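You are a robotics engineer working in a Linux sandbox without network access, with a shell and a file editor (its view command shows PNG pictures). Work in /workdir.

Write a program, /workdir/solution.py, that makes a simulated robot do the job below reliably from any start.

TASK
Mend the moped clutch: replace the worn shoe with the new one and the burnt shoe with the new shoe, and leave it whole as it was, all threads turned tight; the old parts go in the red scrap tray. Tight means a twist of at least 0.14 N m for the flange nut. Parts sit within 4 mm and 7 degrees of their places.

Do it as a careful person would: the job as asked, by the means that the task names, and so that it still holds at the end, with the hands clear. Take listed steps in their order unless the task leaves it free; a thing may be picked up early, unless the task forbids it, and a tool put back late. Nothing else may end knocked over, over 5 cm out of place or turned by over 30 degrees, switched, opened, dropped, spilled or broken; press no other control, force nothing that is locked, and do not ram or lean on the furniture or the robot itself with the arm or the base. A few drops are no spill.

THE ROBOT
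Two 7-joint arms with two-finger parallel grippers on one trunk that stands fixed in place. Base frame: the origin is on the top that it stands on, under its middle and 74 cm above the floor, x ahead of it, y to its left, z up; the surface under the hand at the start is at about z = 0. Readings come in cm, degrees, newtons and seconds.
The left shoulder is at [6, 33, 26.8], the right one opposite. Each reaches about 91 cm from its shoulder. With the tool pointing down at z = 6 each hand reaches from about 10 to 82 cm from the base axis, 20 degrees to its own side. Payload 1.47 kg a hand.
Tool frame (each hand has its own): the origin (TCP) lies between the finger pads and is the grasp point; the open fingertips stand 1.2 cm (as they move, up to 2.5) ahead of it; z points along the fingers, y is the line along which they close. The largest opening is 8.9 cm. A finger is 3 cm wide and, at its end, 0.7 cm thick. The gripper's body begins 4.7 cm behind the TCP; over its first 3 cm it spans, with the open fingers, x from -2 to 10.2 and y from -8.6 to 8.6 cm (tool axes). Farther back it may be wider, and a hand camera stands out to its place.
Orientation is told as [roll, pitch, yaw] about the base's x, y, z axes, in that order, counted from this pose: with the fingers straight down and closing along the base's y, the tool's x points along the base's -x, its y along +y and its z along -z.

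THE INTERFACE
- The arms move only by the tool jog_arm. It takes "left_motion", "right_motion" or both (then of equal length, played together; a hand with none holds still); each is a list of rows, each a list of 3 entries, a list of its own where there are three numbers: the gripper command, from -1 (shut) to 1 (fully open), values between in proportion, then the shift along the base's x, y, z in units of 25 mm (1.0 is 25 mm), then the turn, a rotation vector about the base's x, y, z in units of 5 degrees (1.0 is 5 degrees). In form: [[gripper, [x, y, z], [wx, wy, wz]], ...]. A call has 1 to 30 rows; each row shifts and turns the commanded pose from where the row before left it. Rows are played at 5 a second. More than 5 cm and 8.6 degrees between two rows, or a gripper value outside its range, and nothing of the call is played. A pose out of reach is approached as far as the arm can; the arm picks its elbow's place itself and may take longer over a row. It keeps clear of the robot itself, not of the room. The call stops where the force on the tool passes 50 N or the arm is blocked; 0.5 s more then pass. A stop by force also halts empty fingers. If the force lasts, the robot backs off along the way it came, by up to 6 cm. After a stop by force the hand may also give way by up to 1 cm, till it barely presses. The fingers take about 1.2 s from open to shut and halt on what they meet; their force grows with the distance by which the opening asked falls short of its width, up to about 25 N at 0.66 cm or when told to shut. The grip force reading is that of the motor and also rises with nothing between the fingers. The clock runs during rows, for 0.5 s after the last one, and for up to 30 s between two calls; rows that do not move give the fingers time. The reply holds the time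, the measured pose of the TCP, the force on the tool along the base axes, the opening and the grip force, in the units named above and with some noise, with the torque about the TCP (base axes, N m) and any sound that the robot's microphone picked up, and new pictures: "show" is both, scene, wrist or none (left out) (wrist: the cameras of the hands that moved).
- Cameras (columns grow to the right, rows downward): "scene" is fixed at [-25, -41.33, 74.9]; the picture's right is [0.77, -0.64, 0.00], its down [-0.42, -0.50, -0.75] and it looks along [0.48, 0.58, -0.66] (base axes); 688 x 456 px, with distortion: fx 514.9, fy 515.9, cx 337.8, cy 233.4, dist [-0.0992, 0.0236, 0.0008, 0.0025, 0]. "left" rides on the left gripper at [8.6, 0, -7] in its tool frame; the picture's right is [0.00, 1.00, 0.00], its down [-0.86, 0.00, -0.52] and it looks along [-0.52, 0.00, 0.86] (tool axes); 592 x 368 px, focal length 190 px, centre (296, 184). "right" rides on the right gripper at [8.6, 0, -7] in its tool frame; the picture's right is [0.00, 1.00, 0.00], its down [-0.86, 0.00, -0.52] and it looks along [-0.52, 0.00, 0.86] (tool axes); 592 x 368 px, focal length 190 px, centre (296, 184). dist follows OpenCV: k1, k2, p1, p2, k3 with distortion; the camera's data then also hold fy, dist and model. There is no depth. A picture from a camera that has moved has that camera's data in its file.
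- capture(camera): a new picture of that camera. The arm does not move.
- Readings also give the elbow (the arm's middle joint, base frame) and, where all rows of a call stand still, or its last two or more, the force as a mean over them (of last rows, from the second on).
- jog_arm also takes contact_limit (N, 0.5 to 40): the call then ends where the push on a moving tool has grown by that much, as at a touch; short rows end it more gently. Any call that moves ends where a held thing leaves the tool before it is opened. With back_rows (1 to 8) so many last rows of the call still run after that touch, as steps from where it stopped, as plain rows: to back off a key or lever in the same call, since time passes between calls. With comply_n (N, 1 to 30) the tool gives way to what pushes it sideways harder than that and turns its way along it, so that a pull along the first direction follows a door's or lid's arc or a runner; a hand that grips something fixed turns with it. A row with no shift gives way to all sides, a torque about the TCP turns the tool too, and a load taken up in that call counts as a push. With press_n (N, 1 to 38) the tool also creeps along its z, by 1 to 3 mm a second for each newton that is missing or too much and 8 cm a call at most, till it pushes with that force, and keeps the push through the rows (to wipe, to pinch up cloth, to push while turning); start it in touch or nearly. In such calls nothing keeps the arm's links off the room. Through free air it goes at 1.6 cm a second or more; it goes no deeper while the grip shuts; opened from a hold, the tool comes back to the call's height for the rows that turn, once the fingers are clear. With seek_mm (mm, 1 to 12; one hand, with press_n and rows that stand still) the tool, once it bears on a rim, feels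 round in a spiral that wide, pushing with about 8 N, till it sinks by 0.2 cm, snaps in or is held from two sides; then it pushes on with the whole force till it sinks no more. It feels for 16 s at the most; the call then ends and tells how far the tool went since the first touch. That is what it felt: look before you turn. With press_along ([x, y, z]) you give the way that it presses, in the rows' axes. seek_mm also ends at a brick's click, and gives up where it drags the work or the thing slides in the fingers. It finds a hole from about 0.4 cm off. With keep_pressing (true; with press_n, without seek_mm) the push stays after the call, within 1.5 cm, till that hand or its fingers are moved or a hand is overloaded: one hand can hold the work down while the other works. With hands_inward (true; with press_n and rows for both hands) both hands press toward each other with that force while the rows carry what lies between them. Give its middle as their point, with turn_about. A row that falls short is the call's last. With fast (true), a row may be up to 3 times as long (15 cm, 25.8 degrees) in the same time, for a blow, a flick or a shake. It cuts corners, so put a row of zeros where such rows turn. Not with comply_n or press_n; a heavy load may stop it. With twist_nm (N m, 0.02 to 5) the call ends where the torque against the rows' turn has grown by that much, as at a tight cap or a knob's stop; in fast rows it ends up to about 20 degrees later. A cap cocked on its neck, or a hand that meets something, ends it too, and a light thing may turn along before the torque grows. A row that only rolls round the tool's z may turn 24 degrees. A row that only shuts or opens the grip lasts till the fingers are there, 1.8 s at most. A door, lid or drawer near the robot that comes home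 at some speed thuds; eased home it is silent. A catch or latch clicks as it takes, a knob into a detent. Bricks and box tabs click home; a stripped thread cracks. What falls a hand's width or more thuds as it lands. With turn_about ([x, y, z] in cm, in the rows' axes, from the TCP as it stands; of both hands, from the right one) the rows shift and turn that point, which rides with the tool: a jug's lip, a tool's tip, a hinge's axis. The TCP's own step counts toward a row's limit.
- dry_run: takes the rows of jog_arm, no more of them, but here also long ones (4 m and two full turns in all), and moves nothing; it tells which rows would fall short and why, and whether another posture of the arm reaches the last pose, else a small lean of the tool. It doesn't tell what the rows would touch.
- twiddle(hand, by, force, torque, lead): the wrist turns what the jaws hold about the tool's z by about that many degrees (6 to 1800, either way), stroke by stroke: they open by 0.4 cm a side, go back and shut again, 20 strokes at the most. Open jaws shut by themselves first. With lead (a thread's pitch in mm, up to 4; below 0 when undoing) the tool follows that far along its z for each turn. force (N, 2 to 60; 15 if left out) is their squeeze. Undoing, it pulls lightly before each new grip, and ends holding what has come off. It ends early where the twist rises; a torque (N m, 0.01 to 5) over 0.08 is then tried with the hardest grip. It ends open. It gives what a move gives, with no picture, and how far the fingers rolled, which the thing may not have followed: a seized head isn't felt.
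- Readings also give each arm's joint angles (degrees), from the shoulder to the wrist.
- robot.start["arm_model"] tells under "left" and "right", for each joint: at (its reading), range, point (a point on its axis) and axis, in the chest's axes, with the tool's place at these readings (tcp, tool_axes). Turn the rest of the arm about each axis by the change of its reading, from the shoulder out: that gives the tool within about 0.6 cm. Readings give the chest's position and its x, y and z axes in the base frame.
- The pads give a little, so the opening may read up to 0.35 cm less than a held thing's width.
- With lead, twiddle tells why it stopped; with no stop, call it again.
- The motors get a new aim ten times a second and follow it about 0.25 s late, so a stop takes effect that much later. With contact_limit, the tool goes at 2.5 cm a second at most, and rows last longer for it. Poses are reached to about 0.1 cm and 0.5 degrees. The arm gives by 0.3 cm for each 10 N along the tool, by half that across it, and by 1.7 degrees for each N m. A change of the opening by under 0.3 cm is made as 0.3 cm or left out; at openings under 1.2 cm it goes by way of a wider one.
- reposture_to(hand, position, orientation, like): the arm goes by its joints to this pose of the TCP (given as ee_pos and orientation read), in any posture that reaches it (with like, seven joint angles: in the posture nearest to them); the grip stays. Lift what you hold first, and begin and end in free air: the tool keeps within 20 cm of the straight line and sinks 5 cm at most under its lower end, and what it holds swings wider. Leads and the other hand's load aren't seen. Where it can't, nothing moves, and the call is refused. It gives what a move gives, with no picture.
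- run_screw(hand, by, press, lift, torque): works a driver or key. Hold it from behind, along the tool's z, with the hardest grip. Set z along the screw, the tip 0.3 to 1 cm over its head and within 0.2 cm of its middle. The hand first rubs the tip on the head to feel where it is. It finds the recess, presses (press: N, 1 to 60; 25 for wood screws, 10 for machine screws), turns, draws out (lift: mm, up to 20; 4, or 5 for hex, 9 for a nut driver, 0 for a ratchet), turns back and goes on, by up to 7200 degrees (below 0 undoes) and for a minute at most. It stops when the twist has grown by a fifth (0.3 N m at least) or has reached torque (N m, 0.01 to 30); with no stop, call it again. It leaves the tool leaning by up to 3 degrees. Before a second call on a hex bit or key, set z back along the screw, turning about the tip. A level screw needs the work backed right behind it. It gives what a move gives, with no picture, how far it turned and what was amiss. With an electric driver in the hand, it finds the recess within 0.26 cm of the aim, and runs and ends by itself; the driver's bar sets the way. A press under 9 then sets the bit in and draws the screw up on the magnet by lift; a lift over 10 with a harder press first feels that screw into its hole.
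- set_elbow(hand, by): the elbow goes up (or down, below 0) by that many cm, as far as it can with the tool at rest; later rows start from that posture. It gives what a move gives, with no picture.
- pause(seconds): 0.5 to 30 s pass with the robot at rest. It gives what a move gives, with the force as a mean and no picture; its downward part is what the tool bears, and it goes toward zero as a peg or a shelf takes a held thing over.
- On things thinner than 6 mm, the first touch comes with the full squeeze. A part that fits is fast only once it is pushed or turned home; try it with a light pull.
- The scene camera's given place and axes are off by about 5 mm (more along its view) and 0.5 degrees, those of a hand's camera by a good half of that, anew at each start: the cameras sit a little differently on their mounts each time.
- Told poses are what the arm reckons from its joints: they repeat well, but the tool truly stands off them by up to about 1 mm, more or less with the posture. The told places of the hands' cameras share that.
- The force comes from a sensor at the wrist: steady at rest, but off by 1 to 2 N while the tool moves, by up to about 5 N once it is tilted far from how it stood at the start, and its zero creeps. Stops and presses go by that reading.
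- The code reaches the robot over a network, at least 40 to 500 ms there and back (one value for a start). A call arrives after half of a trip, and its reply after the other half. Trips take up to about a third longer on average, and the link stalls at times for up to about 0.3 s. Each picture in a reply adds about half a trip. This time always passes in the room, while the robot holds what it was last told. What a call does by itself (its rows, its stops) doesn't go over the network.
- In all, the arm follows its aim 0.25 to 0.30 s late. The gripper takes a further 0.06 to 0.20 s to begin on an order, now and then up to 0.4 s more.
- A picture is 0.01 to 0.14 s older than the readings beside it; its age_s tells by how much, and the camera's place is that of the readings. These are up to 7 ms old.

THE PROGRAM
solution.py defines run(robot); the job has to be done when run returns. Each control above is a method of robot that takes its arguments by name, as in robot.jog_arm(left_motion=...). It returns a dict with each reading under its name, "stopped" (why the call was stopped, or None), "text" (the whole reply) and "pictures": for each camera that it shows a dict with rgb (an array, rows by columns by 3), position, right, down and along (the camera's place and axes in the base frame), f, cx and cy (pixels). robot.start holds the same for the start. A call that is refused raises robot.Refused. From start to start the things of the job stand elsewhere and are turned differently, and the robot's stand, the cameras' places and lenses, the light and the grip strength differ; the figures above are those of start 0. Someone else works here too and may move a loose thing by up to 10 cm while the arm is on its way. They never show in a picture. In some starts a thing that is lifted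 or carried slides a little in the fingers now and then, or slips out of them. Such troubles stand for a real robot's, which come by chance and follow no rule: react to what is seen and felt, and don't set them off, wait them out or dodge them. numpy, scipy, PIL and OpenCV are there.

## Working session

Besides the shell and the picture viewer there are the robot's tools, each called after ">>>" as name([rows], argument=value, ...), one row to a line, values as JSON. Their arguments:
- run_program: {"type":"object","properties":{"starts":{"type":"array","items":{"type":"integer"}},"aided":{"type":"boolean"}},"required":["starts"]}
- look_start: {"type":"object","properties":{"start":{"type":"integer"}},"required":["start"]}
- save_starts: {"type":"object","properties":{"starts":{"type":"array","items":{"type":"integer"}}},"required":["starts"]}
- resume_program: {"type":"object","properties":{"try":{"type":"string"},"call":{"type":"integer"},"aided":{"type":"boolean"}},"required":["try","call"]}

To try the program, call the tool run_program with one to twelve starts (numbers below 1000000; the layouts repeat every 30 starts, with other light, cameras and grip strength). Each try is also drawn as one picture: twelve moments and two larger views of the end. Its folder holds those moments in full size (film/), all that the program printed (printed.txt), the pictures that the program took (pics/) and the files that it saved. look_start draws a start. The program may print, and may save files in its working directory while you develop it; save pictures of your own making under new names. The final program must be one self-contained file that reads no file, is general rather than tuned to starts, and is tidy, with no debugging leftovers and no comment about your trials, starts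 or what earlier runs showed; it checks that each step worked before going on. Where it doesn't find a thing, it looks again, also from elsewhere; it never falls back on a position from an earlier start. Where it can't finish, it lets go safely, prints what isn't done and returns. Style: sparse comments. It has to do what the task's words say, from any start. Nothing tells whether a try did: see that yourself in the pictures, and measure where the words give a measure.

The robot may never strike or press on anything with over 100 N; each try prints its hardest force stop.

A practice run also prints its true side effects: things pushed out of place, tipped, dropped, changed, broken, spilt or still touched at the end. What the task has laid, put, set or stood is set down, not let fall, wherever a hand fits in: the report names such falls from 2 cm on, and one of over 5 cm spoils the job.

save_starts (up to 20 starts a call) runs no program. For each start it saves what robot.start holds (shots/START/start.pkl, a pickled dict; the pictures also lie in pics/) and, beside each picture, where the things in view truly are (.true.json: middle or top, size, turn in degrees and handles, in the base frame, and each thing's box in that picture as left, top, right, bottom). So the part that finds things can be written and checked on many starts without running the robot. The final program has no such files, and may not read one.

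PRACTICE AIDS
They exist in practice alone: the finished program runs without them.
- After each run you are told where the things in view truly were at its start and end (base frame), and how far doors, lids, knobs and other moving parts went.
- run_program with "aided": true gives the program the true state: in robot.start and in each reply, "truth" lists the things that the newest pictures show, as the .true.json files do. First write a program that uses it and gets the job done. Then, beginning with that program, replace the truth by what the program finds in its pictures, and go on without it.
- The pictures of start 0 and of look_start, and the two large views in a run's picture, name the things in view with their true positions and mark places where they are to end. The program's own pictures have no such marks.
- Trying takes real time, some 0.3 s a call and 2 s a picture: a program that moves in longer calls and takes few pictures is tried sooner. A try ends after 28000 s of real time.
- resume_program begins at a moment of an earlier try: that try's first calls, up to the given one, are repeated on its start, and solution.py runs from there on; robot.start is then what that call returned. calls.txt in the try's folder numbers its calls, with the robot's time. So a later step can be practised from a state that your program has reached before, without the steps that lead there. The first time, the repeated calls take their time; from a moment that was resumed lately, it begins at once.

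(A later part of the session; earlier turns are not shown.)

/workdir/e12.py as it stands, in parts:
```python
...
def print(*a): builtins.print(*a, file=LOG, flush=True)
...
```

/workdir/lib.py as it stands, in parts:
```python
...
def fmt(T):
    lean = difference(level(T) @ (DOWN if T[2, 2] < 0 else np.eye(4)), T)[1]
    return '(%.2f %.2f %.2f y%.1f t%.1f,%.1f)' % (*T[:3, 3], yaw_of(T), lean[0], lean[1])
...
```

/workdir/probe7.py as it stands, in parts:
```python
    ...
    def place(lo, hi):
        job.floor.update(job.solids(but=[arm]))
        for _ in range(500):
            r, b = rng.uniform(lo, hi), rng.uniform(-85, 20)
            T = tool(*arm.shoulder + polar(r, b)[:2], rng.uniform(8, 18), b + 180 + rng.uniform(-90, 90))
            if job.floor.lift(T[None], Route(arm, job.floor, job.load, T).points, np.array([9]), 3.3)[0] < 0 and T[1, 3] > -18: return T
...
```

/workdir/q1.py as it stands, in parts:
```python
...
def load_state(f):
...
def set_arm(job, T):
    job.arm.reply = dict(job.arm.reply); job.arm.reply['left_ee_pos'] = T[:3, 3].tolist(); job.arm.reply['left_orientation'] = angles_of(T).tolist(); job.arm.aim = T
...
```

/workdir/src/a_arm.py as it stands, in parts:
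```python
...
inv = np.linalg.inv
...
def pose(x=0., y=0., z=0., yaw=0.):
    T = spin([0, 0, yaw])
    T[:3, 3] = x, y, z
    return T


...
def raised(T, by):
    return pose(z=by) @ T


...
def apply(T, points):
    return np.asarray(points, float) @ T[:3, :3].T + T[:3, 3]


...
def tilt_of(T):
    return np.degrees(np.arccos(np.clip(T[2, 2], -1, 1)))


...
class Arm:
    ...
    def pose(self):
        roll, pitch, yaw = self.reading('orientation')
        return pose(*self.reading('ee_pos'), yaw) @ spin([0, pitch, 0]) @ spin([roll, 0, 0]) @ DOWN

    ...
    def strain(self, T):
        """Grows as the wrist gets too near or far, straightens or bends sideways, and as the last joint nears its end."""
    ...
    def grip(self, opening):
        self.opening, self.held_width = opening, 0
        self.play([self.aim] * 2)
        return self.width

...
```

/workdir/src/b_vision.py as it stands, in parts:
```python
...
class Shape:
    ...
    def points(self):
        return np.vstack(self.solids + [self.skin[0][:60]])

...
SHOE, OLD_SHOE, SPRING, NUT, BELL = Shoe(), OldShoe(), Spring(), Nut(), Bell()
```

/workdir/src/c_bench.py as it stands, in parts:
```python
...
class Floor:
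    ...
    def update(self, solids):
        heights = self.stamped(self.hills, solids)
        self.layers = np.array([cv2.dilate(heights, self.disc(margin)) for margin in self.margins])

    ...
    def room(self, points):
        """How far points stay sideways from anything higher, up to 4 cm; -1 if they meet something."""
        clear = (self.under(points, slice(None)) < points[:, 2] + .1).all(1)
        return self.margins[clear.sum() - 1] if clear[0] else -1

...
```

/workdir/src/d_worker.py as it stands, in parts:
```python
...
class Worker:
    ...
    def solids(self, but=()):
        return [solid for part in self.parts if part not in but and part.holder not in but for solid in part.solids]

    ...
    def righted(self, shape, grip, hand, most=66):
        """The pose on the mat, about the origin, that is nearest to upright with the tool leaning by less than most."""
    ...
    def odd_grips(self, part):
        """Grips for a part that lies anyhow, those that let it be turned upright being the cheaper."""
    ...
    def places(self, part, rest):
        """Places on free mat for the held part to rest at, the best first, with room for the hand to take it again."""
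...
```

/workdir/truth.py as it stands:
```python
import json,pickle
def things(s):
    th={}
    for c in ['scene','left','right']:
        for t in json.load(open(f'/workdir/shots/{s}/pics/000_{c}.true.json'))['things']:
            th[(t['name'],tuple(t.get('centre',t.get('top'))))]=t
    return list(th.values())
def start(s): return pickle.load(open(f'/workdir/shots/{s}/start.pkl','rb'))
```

```bash
cd /workdir && cat src/e_repair.py src/f_run.py; cat lib.py; ls runs | tail -30
```

```text
# ---------------------------------------------------------------- the repair

BELL_SEAT, NUT_SEAT = pose(z=3.56), pose(z=8.6)
SHOE_SEATS = [pose(z=3.5, yaw=yaw) for yaw in (-90, 90)]
SPRING_SEATS = [pose(yaw=yaw) @ pose(y=2.728, z=5.34) for yaw in (-5, 175)]
SWING = 45.
THREAD, PITCH, TORQUE = .85, 1.25, .22


def swung(angle):
    """A shoe's move as it swings out about its pin."""
    return pose(*PIVOT, -angle) @ pose(*-PIVOT)


class Repair(Worker):
    def add(self, name, shape, offset, holder=None):
        self.parts.append(Part(name, shape, offset, holder))
        return self.parts[-1]

    def survey(self):
        right = Arm(self.robot, 'right')
        right.go(at_height(right.aim, 36))
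        right.reposture(tool(38, -38, 36, 180))
        self.views = []
        for view in self.overviews():
            self.views.append(view)
            if len(self.views) >= 5:
                plates, trays, shoes = (self.sightings(shape, self.views, cell=.4) for shape in (PLATE, TRAY, SHOE))
                if plates and trays and len(shoes) > 1:
                    break
        else:
            raise Mishap('the clutch, the tray and two new shoes are not all to be seen')
        self.plate = self.add('clutch', PLATE, pose(*plates[0][:3, 3], wrap(yaw_of(plates[0]), 180)))
        self.tray = self.add('scrap tray', TRAY, trays[0])
        self.new = [self.add('new shoe', SHOE, T) for T in shoes[:2]]
        self.old = [self.add('old shoe', OLD_SHOE, seat, self.plate) for seat in SHOE_SEATS]
        self.springs = [self.add('spring', SPRING, seat, self.plate) for seat in SPRING_SEATS]
        self.bell = self.add('bell', BELL, BELL_SEAT, self.plate)
        self.nut = self.add('nut', NUT, NUT_SEAT, self.plate)
        self.add('carrier', CARRIER, EYE, self.plate)
        self.floor = Floor(self.views, self.solids())

    def calibrate(self):
        """Finds how the hand camera sits on its mount from four sides of the clutch."""
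        views = self.circle(self.plate.pose, 17, (135, 45, -45, -135))
        members = [(PLATE, EYE), (BELL, BELL_SEAT), (NUT, NUT_SEAT)]

        def fitted(start):
            self.plate.place(start)
            return Fit(members, views, start, (1, 1, 0, 0, 0, 3), self.solids(), (10, 8, 6, 4, 2.5, 1.5, 1.5), (.3,) * 6)

        if len(views) < 3:
            raise Mishap('the clutch cannot be looked at from all sides')
        starts = [pose(x, y) @ self.plate.pose for x, y in itertools.product(np.linspace(-1.6, 1.6, 5), repeat=2)]
        fit = fitted(max(map(fitted, starts), key=lambda option: option.count).pose)
        if not fit.good:
            raise Mishap('the clutch does not look as it should')
        note('calibrated', len(views), fit, self.plate.pose, fit.mount[:3, 3], difference(EYE, fit.mount)[1])
        self.camera_error = fit.mount
        self.plate.place(fit.pose)
        for view in self.views:
            view.camera = view.camera @ fit.mount
        for part in [self.tray] + self.new:
            self.refit(part, self.views, (.5, .5, 0, 0, 0, 3))

    def undo_nut(self):
        """Unscrews the nut two turns at a time, each from the far side of the wrist's range."""
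        arm, nut = self.arm, self.nut
        self.reach_for(nut, sorted(NUT.grips, key=lambda grip: abs(arm.roll(nut.pose @ grip.pose) + 90))[:1], 3.5)
        start = nut.pose @ nut.grip.pose
        arm.settle(raised(start, 2))
        arm.lower(start)
        for turns in range(2, 20, 2):
            stopped = arm.call('twiddle', hand=arm.hand, by=-720, force=30, lead=-PITCH)
            note('twiddle', stopped, fmt(arm.pose), arm.width, arm.reading('joint angles').round())
            if 'come off' in stopped:
                arm.opening, arm.held_width, self.held_by = 0, arm.width, nut.grip
                nut.holder, nut.offset = arm, inv(nut.grip.pose)
                return self.draw(nut)
            arm.follow(arm.sweep(raised(start, min(turns * PITCH / 10, THREAD)), 1))
        raise Mishap('the nut does not come off')

    def put_aside(self, part):
        if part is self.nut and part.holder is self.plate:
            self.undo_nut()
        for _ in range(8):
            if part.upright:
                return
            self.fetch(part)
            self.park(part)
        raise Mishap(f'the {part.name} does not come to lie upright')

    def tell_shoes_apart(self):
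        """Puts the worn shoe first: the burnt one is the darker."""
        self.must_travel(self.arm.over(self.plate.pose, 17))
        view = self.sight_clutch()
        faces = {shoe: apply(shoe.pose, SHOE.face)[None] for shoe in self.old}
        self.old.sort(key=lambda shoe: -np.median(view.sample(view.light, faces[shoe])))
        note('shades', [float(np.median(view.sample(view.light, faces[shoe]))) for shoe in self.old], fmt(self.old[0].pose))
        self.old[0].name, self.old[1].name = 'worn shoe', 'burnt shoe'

    def sight_swing(self, shoe):
        """Takes a picture and finds how far a shoe is swung out; False if that is not to be seen."""
        views, spread, was = [self.sight_clutch()], (.1, .1, .1, 2, 2, 3), shoe.offset
        for offset in [was] + [shoe.seat @ swung(angle) for angle in range(0, 60, 5)]:
            shoe.offset = offset
            if self.refit(shoe, views, spread):
                return True
        shoe.offset = was
        return False

    def swing(self, shoe, end, slack=0.):
        """Swings a shoe about its pin to an angle, lifting it a little by its free post."""
        arm = self.arm

        def pinch(angle, side, lift=0.):
            return self.plate.pose @ shoe.seat @ swung(angle) @ tool(*POSTS[1, :2], 4.55 + lift, side)

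        def angle():
            return wrap(yaw_of(shoe.seat) - yaw_of(shoe.offset))

        sides = sorted((156.25, -23.75), key=lambda side: max(arm.strain(pinch(a, side)) for a in (0, SWING)))
        for _ in range(5):
            arm.opening, expected = 2., angle()
            side = next((side for side in sides if self.travel(pinch(expected, side, 4.5), pinch(end, side))), None)
            if side is None:
                raise Mishap(f'the {shoe.name} is out of reach')
            seen, start = self.sight_swing(shoe), angle()
            if seen and abs(start - end) < slack:
                return
            if abs(start - expected) > 8:
                continue
            arm.settle(pinch(start, side, 1.4), .08)
            arm.lower(pinch(start, side))
            done = .25 < arm.grip(0) < .7
            if done:
                path = [pinch(a, side, .3) for a in np.linspace(start, end, 2 + int(abs(end - start) / 3.5))]
                done = not arm.follow(line(arm.aim, path[0], .15) + path, contact_limit=12) and arm.width > .25
                if done:
                    arm.settle(pinch(end, side, .3), limit=4)
                    arm.lower(pinch(end, side, .08), 5)
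                shoe.offset = shoe.seat @ swung(end + wrap(yaw_of(pinch(end, side)) - yaw_of(arm.pose)))
            note('swung', done, start, arm.width, fmt(arm.pose), fmt(pinch(end, side)), arm.reading('wrist_force'))
            arm.grip(2.)
            arm.follow(line(arm.aim, raised(arm.aim, 2), .6))
            if done:
                return
            if not seen:
                return self.locate(shoe)
        raise Mishap(f'the {shoe.name} does not swing on its pin')

    def scrap(self, shoe):
        """Lays the held shoe in the tray, as far back as it goes, and sees how it lies."""
        grip, hand, taken = inv(shoe.offset), self.held_by.hand, []
        rest = self.righted(shoe.shape, grip, hand, 30 if tilt_of(grip @ DOWN) < 30 else 1)
        rest = pose(*-apply(rest, shoe.shape.points).mean(0)[:2]) @ rest
        points = np.vstack([shoe.shape.points, apply(grip, hand)])
        for tries in range(5):
            self.floor.update(self.solids(but=[self.arm]) + taken)
            ranked = []
            for x, y, yaw in itertools.product(np.arange(-6, 6.1, .5), (-2, -1, 0, 1, 2), range(0, 360, 15)):
                T = self.tray.pose @ pose(x, y, .4, yaw) @ rest
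                room = self.floor.room(apply(T, points))
                if room > 0:
                    ranked.append((6 / min(room, 1) - apply(T, shoe.shape.points)[:, 0].min(), T))
            place = self.carry(shoe, (T for _, T in sorted(ranked, key=lambda option: option[0])))
            was, view = self.tray.pose, self.look()
            if self.held_by in SHOE.grips:
                self.sight_load(view)
            if not self.refit(self.tray, [view], (.4, .4, 0, 0, 0, 3), (14, 9, 6, 4, 2.5, 1.5)):
                self.search(self.tray)
            elif self.set_down(shoe, self.tray.pose @ inv(was) @ place, tries):
                views = [self.look()] + self.circle(pose(*apply(shoe.pose, shoe.shape.middle)), 14, (45, -45), 2)
                if not self.refit(shoe, views, (.4, .4, .1, 2, 2, 4)):
                    self.locate(shoe)
                return
            else:
                taken.append(prism(ring(2, centre=apply(place, shoe.shape.middle)), 0, 3))
        raise Mishap(f'the {shoe.name} could not be laid in the tray')

    def in_tray(self, shoe):
        body = apply(inv(self.tray.pose) @ shoe.pose, shoe.shape.points)
        return not shoe.holder and (abs(body[:, :2]) < [9.6, 7.6]).all()

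    def remove_shoe(self, shoe):
        if shoe.holder is self.plate:
            self.swing(shoe, SWING, 4)
        for tries in range(5):
            try:
                self.fetch(shoe)
            except Mishap:
                if not self.in_tray(shoe):
                    raise
            else:
                on_edge = abs(shoe.pose[2, 2]) < .7
                (self.park if on_edge and tries < 2 else self.scrap)(shoe)
            if self.in_tray(shoe):
                return shoe.place(shoe.pose, self.tray)
        raise Mishap(f'the {shoe.name} does not lie in the tray')

    def fit_shoe(self, k):
        shoe = self.new[k]
        shoe.seat, shoe.grip = self.old[k].seat, self.old[k].grip
        for _ in range(4):
            if shoe.holder is not self.plate:
                self.bring_home(shoe, shoe.seat @ swung(SWING))
                self.release(shoe, shoe.pose, self.plate)
            self.swing(shoe, 0)
            if shoe.holder is self.plate and self.sits(shoe, shoe.seat, 1.3):
                return
        raise Mishap('a new shoe does not sit right')

    def refit_part(self, part, seat):
        for _ in range(4):
            self.bring_home(part, seat)
            self.release(part, self.plate.pose @ seat, self.plate)
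            if self.sits(part, seat):
                return
        raise Mishap(f'the {part.name} does not sit right')

    def fit_spring(self, k):
        spring = self.springs[k]
        posts = np.vstack([apply(shoe.offset, POSTS) for shoe in self.new])
        ends = np.array([posts[norm(posts - eye, axis=1).argmin()] for eye in apply(spring.seat, SPRING.eyes)])
        x, y, _ = ends[0] - ends[1]
        note('span', np.hypot(x, y))
        self.refit_part(spring, pose(*ends.mean(0)[:2], spring.seat[2, 3], np.degrees(np.arctan2(y, x))))

    def tighten_nut(self):
        """Screws the nut down from the start of its thread; True if it has come to be tight on the bell."""
        arm, nut, start = self.arm, self.nut, self.arm.aim
        arm.held_width = 0
        for _ in range(8):
            stopped = arm.call('twiddle', hand=arm.hand, by=720, force=30, lead=PITCH, torque=TORQUE)
            note('twiddle', stopped, fmt(arm.pose), arm.width, arm.reading('joint angles').round())
            arm.opening, gap = nut.grip.opening, arm.z - (self.plate.pose @ nut.seat @ inv(nut.offset))[2, 3]
            if stopped or gap < -.3:
                break
            arm.follow(arm.sweep(at_height(start, arm.z), 1))
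        note('gap', gap)
        self.release(nut, at_height(level(nut.pose), nut.seat[2, 3] + max(gap, 0)), self.plate)
        return 'torque asked for' in stopped and gap < .3

    def fit_nut(self):
        arm, nut = self.arm, self.nut
        starts = [raised(nut.seat, THREAD) @ pose(yaw=yaw) for yaw in range(0, 360, 60)]
        for _ in range(3):
            if nut.holder is self.plate:
                self.undo_nut()
            self.bring_home(nut, min(starts, key=lambda T: abs(arm.roll(self.plate.pose @ T @ nut.grip.pose) - 90)))
            if self.tighten_nut():
                return
        raise Mishap('the nut is not tight')

    def steps(self):
        yield 'finding the parts', self.survey
        yield 'measuring the clutch', self.calibrate
        for part in [self.nut, self.bell] + self.springs:
            yield f'taking the {part.name} off', partial(self.put_aside, part)
        yield 'telling the old shoes apart', self.tell_shoes_apart
        for k, old in enumerate(self.old):
            yield f'scrapping the {old.name}', partial(self.remove_shoe, old)
            yield f'fitting a new shoe for the {old.name}', partial(self.fit_shoe, k)
        for k in (0, 1):
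            yield 'hooking a spring on', partial(self.fit_spring, k)
        yield 'putting the bell on', partial(self.refit_part, self.bell, BELL_SEAT)
        yield 'tightening the nut', self.fit_nut

    def persist(self, step):
        """Does a step; goes on with it after a slip, and tries once more after another mishap."""
        slips, retries = 6, 1
        while True:
            try:
                return step()
            except Dropped:
                note('DROPPED', self.load.name, fmt(self.load.pose), self.arm.width)
                slips -= 1
                self.let_go()
                if not slips:
                    raise
            except Mishap:
                note('MISHAP', repr(__import__('sys').exc_info()[1]))
                retries -= 1
                if retries < 0 or not self.floor:
                    raise
                self.rise(16)

    def withdraw(self):
        """Puts down what is still in the hand and takes the hand clear."""
        if self.load:
            with suppress(Mishap, self.robot.Refused):
                self.park(self.load)
        if self.load:
            self.arm.lower(at_height(self.arm.aim, 2.6), 3, .4)
            self.release(self.load, self.load.pose)
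        self.rise(24)


def run(robot):
    repair = Repair(robot)
    steps = repair.steps()
    for name, step in steps:
        try:
            repair.persist(step)
        except Exception as reason:
            rest = [later for later, _ in steps] if repair.floor else ['the whole repair']
            print(f'Stopped because {reason}. Not done: {"; ".join([name] + rest)}.')
            break
    else:
        print('The clutch has both new shoes, its nut is tight, and the old shoes are in the tray.')
    with suppress(Mishap, robot.Refused):
        repair.withdraw()
import pickle,glob,sys,time,json
for f in ['a_arm','b_vision','c_bench','d_worker','e_repair']: exec(open(f'/workdir/src/{f}.py').read())
def note(*a): pass
def fmt(T):
    lean = difference(level(T) @ (DOWN if T[2, 2] < 0 else np.eye(4)), T)[1]
    return '(%.2f %.2f %.2f y%.1f t%.1f,%.1f)' % (*T[:3, 3], yaw_of(T), lean[0], lean[1])
SH={type(s).__name__:s for s in (CARRIER,PLATE,TRAY,SHOE,OLD_SHOE,SPRING,NUT,BELL)}
068_start523
069_start523
070_start523
071_start523
072_start523
073_start523
074_start523
075_start13
075_start2
075_start20
075_start7
076_start13
076_start2
076_start20
076_start7
077_start11
077_start2
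077_start26
077_start5
078_start530
078_start531
078_start532
078_start533
078_start534
078_start535
078_start536
078_start537
078_start538
078_start539
079_start537
```

```bash
cd /workdir && cat src/a_arm.py | sed -n 60,342p; grep -n "SHOE\b" src/b_vision.py | head; sed -n '/^class Grip/,/^class Tray/p' src/b_vision.py | head -150
```

```text
def at_height(T, z):
    return raised(T, z - T[2, 3])


def apply(T, points):
    return np.asarray(points, float) @ T[:3, :3].T + T[:3, 3]


def wrap(angle, period=360):
    return (angle + period / 2) % period - period / 2


def polar(radius, angle, z=0.):
    a = np.radians(angle)
    return np.stack(np.broadcast_arrays(radius * np.cos(a), radius * np.sin(a), z), -1)


def yaw_of(T):
    return np.degrees(np.arctan2(-T[0, 1], T[1, 1]))


def tilt_of(T):
    return np.degrees(np.arccos(np.clip(T[2, 2], -1, 1)))


def level(T):
    return pose(*T[:3, 3], yaw_of(T))


def apart(A, B):
    return norm(A[:2, 3] - B[:2, 3])


def difference(A, B):
    """Shift and rotation vector from A to B along the base axes."""
    return B[:3, 3] - A[:3, 3], np.degrees(cv2.Rodrigues(B[:3, :3] @ A[:3, :3].T)[0].ravel())


def line(A, B, step=2.5, turn=8.):
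    shift, rotation = difference(A, B)
    n = int(max(1, np.ceil(norm(shift) / step), np.ceil(norm(rotation) / turn)))
    return [pose(*(A[:3, 3] + shift * k / n)) @ spin(rotation * k / n) @ pose(*-A[:3, 3]) @ A
            for k in range(1, n + 1)]


def angles_of(T):
    R = T @ DOWN
    return np.degrees([np.arctan2(R[2, 1], R[2, 2]), -np.arcsin(R[2, 0]), np.arctan2(R[1, 0], R[0, 0])])


# ---------------------------------------------------------------- the arm

OPEN = 8.9
WRIST = pose(z=-25)


def fingertip(width):
    return np.interp(width, [0, 2, 4, 6, OPEN], [2.48, 2.52, 2.45, 2.11, 1.25])


def finger_points(width, side):
    tip = fingertip(width)
    profile = [(0, tip), (.7, tip), (1.4, tip - 1), (2.1, -2.3), (3.1, -3.3), (4.2, -4.6), (0, -4.6)]
    return np.array([(x, side * (width / 2 + y), z) for x in (-1.4, -.5, .5, 1.4) for y, z in profile])


def hand_points(width):
    """Points on the underside of the gripper, its camera and the wrist, in the tool frame."""
    body = [(x, y, -4.7) for x in np.linspace(-2, 10.2, 9) for y in np.linspace(-3, 3, 5)]
    wrist = [polar(5.2, np.arange(0, 360, 20), z) for z in (-9, -14, -19, -24, -29)]
    return np.vstack([finger_points(width, 1), finger_points(width, -1), body, [(10.5, -3, -9), (10.5, 3, -9)], *wrist])


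class Arm:
    def __init__(self, robot, hand):
        self.robot, self.hand, self.reply = robot, hand, robot.start
        model = self.reply['arm_model'][hand]
        self.shoulder = (np.array(model['point'][0]) @ self.reply['chest axes'] + self.reply['chest position'])[:2]
        self.sense = np.sign(model['axis'][0][2])
        self.aim, self.opening, self.held_width = self.pose, self.width, 0

    def reading(self, name):
        return np.array(self.reply[f'{self.hand}_{name}'], float)

    @property
    def pose(self):
        roll, pitch, yaw = self.reading('orientation')
        return pose(*self.reading('ee_pos'), yaw) @ spin([0, pitch, 0]) @ spin([roll, 0, 0]) @ DOWN

    @property
    def z(self):
        return self.reading('ee_pos')[2]

    @property
    def width(self):
        return float(self.reading('width'))

    # ---- postures

    def bearing(self, T):
        """Distance and direction from the shoulder."""
        x, y = T[:2, 3] - self.shoulder
        return np.hypot(x, y), np.degrees(np.arctan2(y, x))

    def roll(self, T):
        """The last joint's angle at T with the elbow upright."""
        return wrap(yaw_of(T) - self.bearing(T @ WRIST)[1] - 180)

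    def over(self, T, z, roll=0, nearest=0):
        """The tool pointing down at height z over T, but no nearer to the shoulder than nearest."""
        reach, bearing = self.bearing(T)
        return tool(*self.shoulder + polar(max(reach, nearest), bearing)[:2], z, bearing + 180 + roll)

    def strain(self, T):
        """Grows as the wrist gets too near or far, straightens or bends sideways, and as the last joint nears its end."""
        wrist = T @ WRIST
        reach, bearing = self.bearing(wrist)
        forearm = pose(yaw=bearing) @ spin([0, 24 - 1.85 * wrist[2, 3], 0])
        outward, sideways, _ = T[:3, 2] @ forearm[:3, :3]
        folded = np.clip(21.5 - reach, 0, 1.5)  # the elbow is at its end stop
        return (1.2 * max(0, 22 - reach, reach - 67) ** 2 + 14 * folded + 1200 * max(0, outward + .33) ** 2
                + 15 * sideways ** 2 + (self.roll(T) / 105) ** 6)

    @property
    def wrist_flipped(self):
        return self.reading('joint angles')[5] < 0

    @property
    def swivel(self):
        """How far the arm is from its posture with the elbow upright."""
        joints = self.reading('joint angles')
        return max(abs(joints[2]), abs(joints[4]) - 60, 180 * self.wrist_flipped)

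    def upright(self, T):
        """The angles of joints 1, 2, 3, 5 and 7 at T with the elbow upright."""
        reach, bearing = self.bearing(T @ WRIST)
        return [self.sense * bearing, 2 * reach - T[2, 3] - 72, 0, 0, self.roll(T)]

    def mirrored(self, T):
        """Whether the elbow, swung up at T, may leave joints 1 and 3 half a turn from their upright angles."""
        _, second, third = self.reading('joint angles')[:3]
        return abs(third) > 60 and np.sign(second) * self.upright(T)[1] < 12

    # ---- moves

    def call(self, name, **arguments):
        """Runs a control and returns why it stopped, or ''."""
        self.reply = getattr(self.robot, name)(**arguments)
        stopped = self.reply['stopped'] or ''
        shift, rotation = difference(self.aim, self.pose)
        if stopped or norm(shift) > .3 or norm(rotation) > 1.5:
            self.aim = self.pose
        else:  # moving the aim part of the way to the reading works off a steady error without hunting
            self.aim = pose(*(self.aim[:3, 3] + .5 * shift)) @ spin(.4 * rotation) @ pose(*-self.aim[:3, 3]) @ self.aim
        if self.held_width and (self.width < min(.25, self.held_width / 2) or 'left the tool' in stopped):
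            self.held_width = 0
            raise Dropped('a part slipped out of the fingers')
        return stopped

    def rows(self, path):
        command = float(np.clip(2 * self.opening / OPEN - 1, -1, 1))
        steps = [difference(A, B) for A, B in zip([self.aim] + path, path)]
        return {self.hand + '_motion': [[command, (shift / 2.5).tolist(), (turn / 5).tolist()] for shift, turn in steps]}

    def play(self, path, **options):
        rows, self.aim = self.rows(path), path[-1]
        return self.call('jog_arm', **rows, **options)

    def follow(self, path, **options):
        """Plays a list of poses; True if a touch ended it."""
        catch_ups = 2
        while path:
            part, path = path[:30], path[30:]
            stopped = self.play(part, **options)
            if stopped and 'left the tool' not in stopped:
                if 'contact_limit' in options:
                    return True
                raise (FellShort if 'near the other' in stopped else Mishap)(f'the arm was stopped ({stopped})')
            gaps = [max(norm(shift), norm(rotation) / 4) for shift, rotation in (difference(self.pose, T) for T in part)]
            if gaps[-1] > 1 and (stopped or not options):
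                note('   lag', gaps[-1], fmt(self.pose), self.reading('joint angles').round())
                k, catch_ups = int(np.argmin(gaps)), catch_ups - 1
                if catch_ups < 0 or gaps[k] > 6 or norm(self.reading('wrist_force')) > 15:
                    raise FellShort('the arm did not get to its place')
                path = line(self.aim, part[k], .7, 3) + part[k + 1:] + path
        return False

    def shift_elbow(self, by):
        with suppress(self.robot.Refused):
            self.call('set_elbow', hand=self.hand, by=by)
            note('   elbow', by, self.reading('joint angles').round(), self.reading('elbow'))

    def lean_along(self, path):
        """Plays poses that lean far a few at a time, and lifts the elbow whenever it swings out."""
        for k in range(0, len(path), 3):
            self.follow(path[k:k + 3])
            if self.swivel > 30:
                self.shift_elbow(20)

    def reaches(self, path):
        try:
            reply = self.robot.dry_run(**self.rows(path[::-1][::int(np.ceil(len(path) / 30))][::-1]))
        except self.robot.Refused:
            return False
        return 'fall short' not in reply['text']

    def go(self, goal, step=2.5):
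        self.follow(line(self.aim, goal, step))

    def settle(self, goal, within=.04, limit=10):
        for _ in range(5):
            shift, rotation = difference(self.pose, goal)
            if norm(shift[:2]) < within and abs(shift[2]) < .15 and norm(rotation) < .5:
                break
            if self.follow(line(self.aim, goal, .5, 3), contact_limit=limit):
                break

    def lower(self, goal, limit=3., step=.25):
        """Goes to goal, slowly at the end; True if it touched something on the way."""
        path = line(self.aim, goal, step)
        slow = min(len(path) - 1, 3)
        if slow:
            path = path[:-slow] + line(path[-slow - 1], goal, .1)
        return self.follow(path, contact_limit=limit)

    def grip(self, opening):
        self.opening, self.held_width = opening, 0
        self.play([self.aim] * 2)
        return self.width

    def reposture(self, goal, most=180):
        """Goes to goal and brings the elbow upright, in stages of at most that angle so that the hand keeps its place."""
        joints, at_once = [0, 1, 2, 4, 6], self.wrist_flipped or self.mirrored(goal)
        for stages in range(1 if at_once else int(self.swivel / 25) + 1, 0, -1):
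            if self.swivel > most * stages and not at_once:
                raise FellShort('the elbow does not come upright')
            like = self.reading('joint angles')
            like[5] = abs(like[5])
            like[joints] += (self.upright(goal) - like[joints]) / stages
            self.aim = goal
            try:
                self.call('reposture_to', hand=self.hand, position=goal[:3, 3].tolist(),
                          orientation=angles_of(goal).tolist(), like=like.tolist())
                note('   reposture', like.round(), self.reading('joint angles').round(), self.reply['stopped'])
            except self.robot.Refused as reason:
                self.aim = self.pose
                if stages == 1:
                    raise FellShort(f'the {self.hand} arm could not change its posture ({reason})')

    # ---- ways, given as reach, bearing, the tool's turn against the bearing, its lean and its height

    def unfold(self, T):
        reach, bearing = self.bearing(T)
        last_joint = wrap(self.roll(T) + self.reading('joint angles')[6] - self.roll(self.pose))
        turn = last_joint + 180 + wrap(yaw_of(T) - bearing - last_joint - 180)
        return np.array([reach, bearing, turn, *difference(DOWN, inv(level(T)) @ T)[1], T[2, 3]])

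    def fold(self, way):
        """The poses along a way."""
        T = np.tile(EYE, (len(way), 1, 1))
        yaws = Rotation.from_rotvec(np.outer(way[:, 1] + way[:, 2], [0, 0, 1]), degrees=True)
        T[:, :3, :3] = (yaws * Rotation.from_rotvec(way[:, 3:6], degrees=True)).as_matrix()
        T[:, :3, 3] = polar(way[:, 0], way[:, 1], way[:, 6]) + [*self.shoulder, 0]
        return T @ DOWN

    @staticmethod
    def spans(A, B):
        """Level distance and angle between stations of a way."""
        change = B - A
        return (np.hypot(change[..., 0], np.radians(change[..., 1]) * (A + B)[..., 0] / 2),
                abs(change[..., 1] + change[..., 2]) + norm(change[..., 3:6], axis=-1))

    def pace(self, way, step, turn=8.):
        """A way in even stages of at most that step (one, or one for each leg) and turn."""
        distance, angle = self.spans(way[:-1], way[1:])
        times = np.r_[0, np.maximum(np.hypot(distance, np.diff(way[:, 6])) / step, angle / turn).cumsum()]
        stages = np.linspace(0, times[-1], int(times[-1]) + 2)
        return np.transpose([np.interp(stages, times, column) for column in way.T])

    def sweep(self, goal, step):
        return list(self.fold(self.pace(np.array([self.unfold(self.aim), self.unfold(goal)]), step))[1:])
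476:SHOE, OLD_SHOE, SPRING, NUT, BELL = Shoe(), OldShoe(), Spring(), Nut(), Bell()
class Grip:
    """A pose of the tool in a part's frame, the width that it meets, and how far the fingers open for it."""

    def __init__(self, T, width, opening, cost=0.):
        self.pose, self.width, self.opening, self.cost = T, width, opening, cost

    @cached_property
    def hand(self):
        """The hand's points in the tool frame, with the fingers open and shut."""
        return np.vstack([hand_points(self.opening), hand_points(self.width)])


class Shape:
    """A kind of thing: its edges, its colours as (points, colour, weight), and the convex solids that it is made of.

    A loose one has grips for when it lies upright, and pinches (point, closing axis, width) for when it does not.
    It comes clear of its seat at rise, goes in with a force of push, and is home within that distance of the seat.
    If it misses, it feels for the seat in a spiral, whose width in mm is given for the first try and for later ones.
    When it is being turned upright, it may be let go as high as falls (nearly upright, and on its side); slope limits
    how far its own x axis and the fingers' closing line may then be off level. One that rolls is turned face by face.
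    """
    period, yaw_step, spacing, score = 360, 6, 5., .6
    share, count, falls, slope, rolls, spirals = .5, 30, (1.2, 1.2), 1., False, (0, 0)
    lines, underside, covers, hues, lookalikes = None, None, [], ['plain'], [EYE]
    grips, seated_grips, turns = [], None, [EYE]

    @property
    def top(self):
        """Solids that rise above this height can hide the edges."""
        return max(self.lines[:, 2].max() + .6, 1.3)

    @cached_property
    def skin(self):
        """Points spread over the surface, in random order, and their outward normals."""
        rng, hulls = np.random.default_rng(0), [ConvexHull(solid) for solid in self.solids]
        faces = np.vstack([hull.points[hull.simplices] for hull in hulls])
        areas = norm(np.cross(faces[:, 1] - faces[:, 0], faces[:, 2] - faces[:, 0]), axis=1).cumsum()
        chosen = rng.permutation(np.searchsorted(areas, np.linspace(0, areas[-1], 1500, endpoint=False)))
        points = (faces[chosen] * rng.dirichlet((1, 1, 1), len(chosen))[..., None]).sum(1)
        normals = np.vstack([hull.equations[:, :3] for hull in hulls])[chosen]
        beyond = np.c_[points + .03 * normals, np.ones(len(points))]
        outside = np.all([(beyond @ hull.equations.T).max(1) > 0 for hull in hulls], 0)
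        return points[outside], normals[outside]

    @cached_property
    def points(self):
        return np.vstack(self.solids + [self.skin[0][:60]])

    @cached_property
    def middle(self):
        return self.skin[0].mean(0)

    @cached_property
    def rests(self):
        """The directions that can point up while it lies on a level top."""
        planes = ConvexHull(self.points).equations
        feet = self.middle - planes[:, :3] * (planes @ [*self.middle, 1])[:, None]
        return -planes[(feet @ planes[:, :3].T + planes[:, 3]).max(1) < 1e-3, :3]

    def hue_at(self, points):
        return np.zeros(len(points), int)

    def edges(self, eye):
        return self.lines if eye[2] > 0 or self.underside is None else self.underside


class Plate(Shape):
    period, hues = 180, ['brass']
    bolts = oblong(4.1, 5.9)
    lines = np.vstack([outline(oblong(5.18, 7.), .77, 30, 'yellow', facing=-1),
                       outline(oblong(5.18, 7.), 0, 30, 'yellow', facing=1)]
                      + [outline(ring(.56, n=6, centre=bolt), z, 3, 'yellow', -1, facing)
                         for bolt in bolts for z, facing in ((1.22, -1), (.77, 1))])
    colours = [(border(oblong(4.7, 6.6, .8))[abs(border(oblong(4.7, 6.6))[:, 1]) > 4], 'yellow', .7),
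               (border(oblong(6.6, 8.2)), 'mat', .5), (ring(3., .8), 'mat', -.5)]
    solids = [prism(oblong(5.2, 7), 0, .8)]
    covers = [prism(ring(5.7), 2.8, 7), prism(ring(1.6), 7, 9.9)]
    score, share = .55, .65


class Carrier(Shape):
    solids = ([prism(ring(4.75), 2.8, 3.5), prism(ring(.85), 3.5, 6.6), prism(ring(.6), 6.6, 9.9)]
              + [prism(ring(1.1, n=8, centre=(0, pin, 0)), 3.5, 5.5) for pin in (3.7, -3.7)]
              + [prism(ring(.56, n=6, centre=bolt), 0, 1.25) for bolt in Plate.bolts])


class Tray(Shape):
```

```bash
cd /workdir && tail -5 runs/078_start537/printed.txt; tail -45 runs/078_start537/calls.txt | cut -c1-220
```

```text
Stopped because there is no place for the new shoe. Not done: fitting a new shoe for the worn shoe; scrapping the burnt shoe; fitting a new shoe for the burnt shoe; hooking a spring on; hooking a spring on; putting the bell on; tightening the nut.
409 800.6 s jog_arm
410 801.6 s jog_arm
411 803.6 s jog_arm
412 803.9 s dry_run
413 807.5 s jog_arm
414 807.5 s capture
415 807.8 s dry_run
416 810.6 s jog_arm
417 810.7 s capture
418 811.0 s dry_run
419 814.0 s jog_arm
420 814.0 s capture
421 814.3 s dry_run
422 817.1 s jog_arm
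423 817.2 s capture
424 826.0 s dry_run
425 827.6 s jog_arm
426 827.7 s capture
427 827.9 s dry_run
428 829.9 s jog_arm
429 830.0 s capture
430 830.2 s dry_run
431 832.2 s jog_arm
432 832.3 s capture
433 832.5 s dry_run
434 834.5 s jog_arm
435 834.6 s capture
436 834.8 s dry_run
437 836.8 s jog_arm
438 836.9 s capture
439 837.1 s dry_run
440 839.1 s jog_arm
441 839.2 s capture
442 850.3 s dry_run
443 855.5 s jog_arm
444 857.1 s jog_arm
445 861.1 s jog_arm
446 862.5 s jog_arm
447 864.4 s jog_arm
448 867.2 s jog_arm
449 874.4 s jog_arm
450 876.0 s jog_arm
451 877.4 s jog_arm
452 879.0 s jog_arm
453 881.2 s jog_arm
```

```bash
cd /workdir && cat > q2.py <<'EOF'
exec(open('/workdir/q1.py').read().split("if __name__")[0])
job = load_state('runs/079_start537/state07.txt')
job.springs[1].place(pose(34, -26, 0, 175))
shoe = job.new[0]; shoe.grip = job.old[0].grip
print([(p.name, fmt(p.pose)) for p in job.parts])
mid = (SHOE.points.min(0) + SHOE.points.max(0)) / 2
print(mid, fmt(shoe.grip.pose))
for yaw in (-27, 63, 153, -117):
    T = pose(22.2, 9.1, .45, yaw) @ pose(*-mid[:2])
    shoe.place(T)
    job.floor.update(job.solids(but=[shoe]))
    grips = [g for g in job.odd_grips(shoe) if job.floor.room(apply(T @ g.pose, g.hand)) >= 0 and job.arm.strain(T @ g.pose) < 12]
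    grips.sort(key=lambda g: g.cost + job.arm.strain(T @ g.pose))
    print('yaw', yaw, len(grips))
    for g in grips[:40:8]:
        shoe.place(T); set_arm(job, raised(T @ g.pose, 2)); shoe.holder, shoe.offset, job.held_by = job.arm, inv(g.pose), g
        job.floor.update(job.solids(but=[job.arm]))
        rests = [job.righted(shoe.shape, inv(shoe.offset), g.hand, most) for most in (66, 15)]
        t = time.time()
        pl = [list(job.places(shoe, r)) for r in rests]
        print('  grip', fmt(g.pose), 'rests', [round(tilt_of(r)) for r in rests], 'places', [len(p) for p in pl], 'within', [sum(job.arm.strain(T_ @ inv(shoe.offset)) < 12 for T_ in p) for p in pl], '%.1fs' % (time.time() - t), [fmt(p) for p in pl[0][:3]])
EOF
python q2.py
```

```text
[('clutch', '(14.52 2.94 -0.02 y-0.0 t0.0,0.0)'), ('scrap tray', '(15.51 -16.52 0.00 y0.0 t0.0,0.0)'), ('new shoe', '(14.02 20.40 0.00 y68.4 t0.0,0.0)'), ('new shoe', '(26.21 -0.17 0.00 y153.9 t0.0,0.0)'), ('worn shoe', '(21.73 -14.70 0.47 y134.8 t0.2,-0.5)'), ('burnt shoe', '(14.52 2.94 3.48 y90.0 t0.0,0.0)'), ('spring', '(26.03 19.95 0.00 y-65.1 t0.0,0.0)'), ('spring', '(34.00 -26.00 0.00 y175.0 t0.0,0.0)'), ('bell', '(37.94 33.96 0.00 y-0.1 t0.0,0.0)'), ('nut', '(24.00 13.91 0.00 y-120.0 t0.0,0.0)'), ('carrier', '(14.52 2.94 -0.02 y-0.0 t0.0,0.0)')]
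[0.15316573 2.0272989  1.4       ] (0.32 3.69 2.75 y175.0 t0.0,0.0)
yaw -27 233
  grip (1.56 3.35 2.29 y155.0 t0.0,0.0) rests [0, 0] places [1, 1] within [np.int64(1), np.int64(1)] 0.2s ['(27.52 28.48 0.20 y-147.0 t0.0,0.0)']
  grip (3.72 0.61 2.29 y110.0 t0.0,0.0) rests [0, 0] places [1, 1] within [np.int64(1), np.int64(1)] 0.2s ['(25.52 5.52 0.20 y-57.0 t0.0,0.0)']
  grip (3.82 -0.34 2.26 y110.0 t14.1,5.1) rests [0, 0] places [2, 2] within [np.int64(2), np.int64(2)] 0.2s ['(26.09 6.34 0.52 y-27.0 t0.0,0.0)', '(25.52 5.52 0.52 y-57.0 t0.0,0.0)']
  grip (3.03 2.12 2.29 y-55.0 t0.0,0.0) rests [0, 0] places [2, 2] within [np.int64(2), np.int64(2)] 0.2s ['(32.48 2.48 0.20 y123.0 t0.0,0.0)', '(32.39 25.18 0.20 y93.0 t0.0,0.0)']
  grip (3.46 0.66 2.71 y110.0 t0.0,0.0) rests [0, 0] places [3, 3] within [np.int64(1), np.int64(1)] 0.2s ['(28.00 8.00 0.00 y-177.0 t0.0,0.0)', '(28.00 10.00 0.00 y-177.0 t0.0,0.0)', '(28.00 26.00 0.00 y-87.0 t0.0,0.0)']
yaw 63 25
  grip (1.56 3.35 2.29 y155.0 t0.0,0.0) rests [0, 0] places [1, 1] within [np.int64(1), np.int64(1)] 0.2s ['(27.52 28.48 0.20 y-147.0 t0.0,0.0)']
  grip (3.28 -1.15 3.11 y70.0 t0.0,0.0) rests [0, 0] places [2, 2] within [np.int64(1), np.int64(1)] 0.2s ['(28.00 8.00 0.00 y-177.0 t0.0,0.0)', '(26.00 8.00 0.00 y-147.0 t0.0,0.0)']
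  grip (3.91 -0.57 3.35 y-70.0 t-14.1,-5.1) rests [0, 0] places [5, 2] within [np.int64(5), np.int64(2)] 0.2s ['(28.00 8.00 0.00 y-177.0 t0.0,0.0)', '(28.00 6.00 0.00 y63.0 t0.0,0.0)', '(28.00 10.00 0.00 y-177.0 t0.0,0.0)']
  grip (1.85 3.28 3.31 y140.0 t-28.9,-34.5) rests [0, 30] places [1, 20] within [np.int64(1), np.int64(19)] 0.2s ['(28.39 7.18 0.00 y93.0 t0.0,0.0)']
yaw 153 152
  grip (-1.27 3.48 2.29 y20.0 t0.0,0.0) rests [0, 0] places [4, 4] within [np.int64(3), np.int64(3)] 0.1s ['(26.09 24.34 0.20 y-27.0 t0.0,0.0)', '(26.48 3.52 0.20 y33.0 t0.0,0.0)', '(29.66 6.09 0.20 y63.0 t0.0,0.0)']
  grip (3.72 0.61 2.29 y-70.0 t0.0,0.0) rests [0, 0] places [1, 1] within [np.int64(1), np.int64(1)] 0.1s ['(30.48 6.48 0.20 y123.0 t0.0,0.0)']
  grip (-1.92 3.24 2.29 y-160.0 t0.0,0.0) rests [0, 0] places [2, 2] within [np.int64(2), np.int64(2)] 0.2s ['(25.52 8.48 0.20 y-147.0 t0.0,0.0)', '(25.18 5.61 0.20 y3.0 t0.0,0.0)']
  grip (-1.70 3.32 2.63 y20.0 t5.1,-14.1) rests [0, 0] places [4, 3] within [np.int64(2), np.int64(2)] 0.2s ['(28.00 26.00 0.00 y3.0 t0.0,0.0)', '(24.00 8.00 0.00 y-87.0 t0.0,0.0)', '(28.00 6.00 0.00 y63.0 t0.0,0.0)']
  grip (3.72 0.61 2.29 y110.0 t0.0,0.0) rests [0, 0] places [1, 1] within [np.int64(1), np.int64(1)] 0.2s ['(25.52 5.52 0.20 y-57.0 t0.0,0.0)']
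yaw -117 96
  grip (0.64 3.64 2.29 y170.0 t0.0,0.0) rests [0, 0] places [2, 2] within [np.int64(1), np.int64(1)] 0.2s ['(26.34 7.91 0.20 y-117.0 t0.0,0.0)', '(28.82 28.39 0.20 y-177.0 t0.0,0.0)']
  grip (2.38 2.83 2.69 y-40.0 t0.0,0.0) rests [0, 0] places [4, 4] within [np.int64(4), np.int64(4)] 0.1s ['(28.00 10.00 0.00 y-177.0 t0.0,0.0)', '(28.00 6.00 0.00 y63.0 t0.0,0.0)', '(30.00 2.00 0.00 y63.0 t0.0,0.0)']
  grip (0.64 3.64 2.99 y170.0 t0.0,0.0) rests [0, 0] places [10, 10] within [np.int64(10), np.int64(10)] 0.2s ['(28.00 26.00 0.00 y3.0 t0.0,0.0)', '(28.00 8.00 0.00 y-177.0 t0.0,0.0)', '(28.00 10.00 0.00 y-177.0 t0.0,0.0)']
  grip (-1.60 3.35 2.25 y20.0 t5.1,-14.1) rests [0, 0] places [3, 3] within [np.int64(2), np.int64(2)] 0.1s ['(26.09 24.34 0.52 y-27.0 t0.0,0.0)', '(29.66 6.09 0.52 y63.0 t0.0,0.0)', '(30.48 23.52 0.52 y33.0 t0.0,0.0)']
  grip (-1.92 3.24 2.99 y-160.0 t0.0,0.0) rests [0, 0] places [7, 7] within [np.int64(6), np.int64(6)] 0.1s ['(28.00 26.00 0.00 y3.0 t0.0,0.0)', '(28.00 8.00 0.00 y-177.0 t0.0,0.0)', '(28.00 10.00 0.00 y-177.0 t0.0,0.0)']
```

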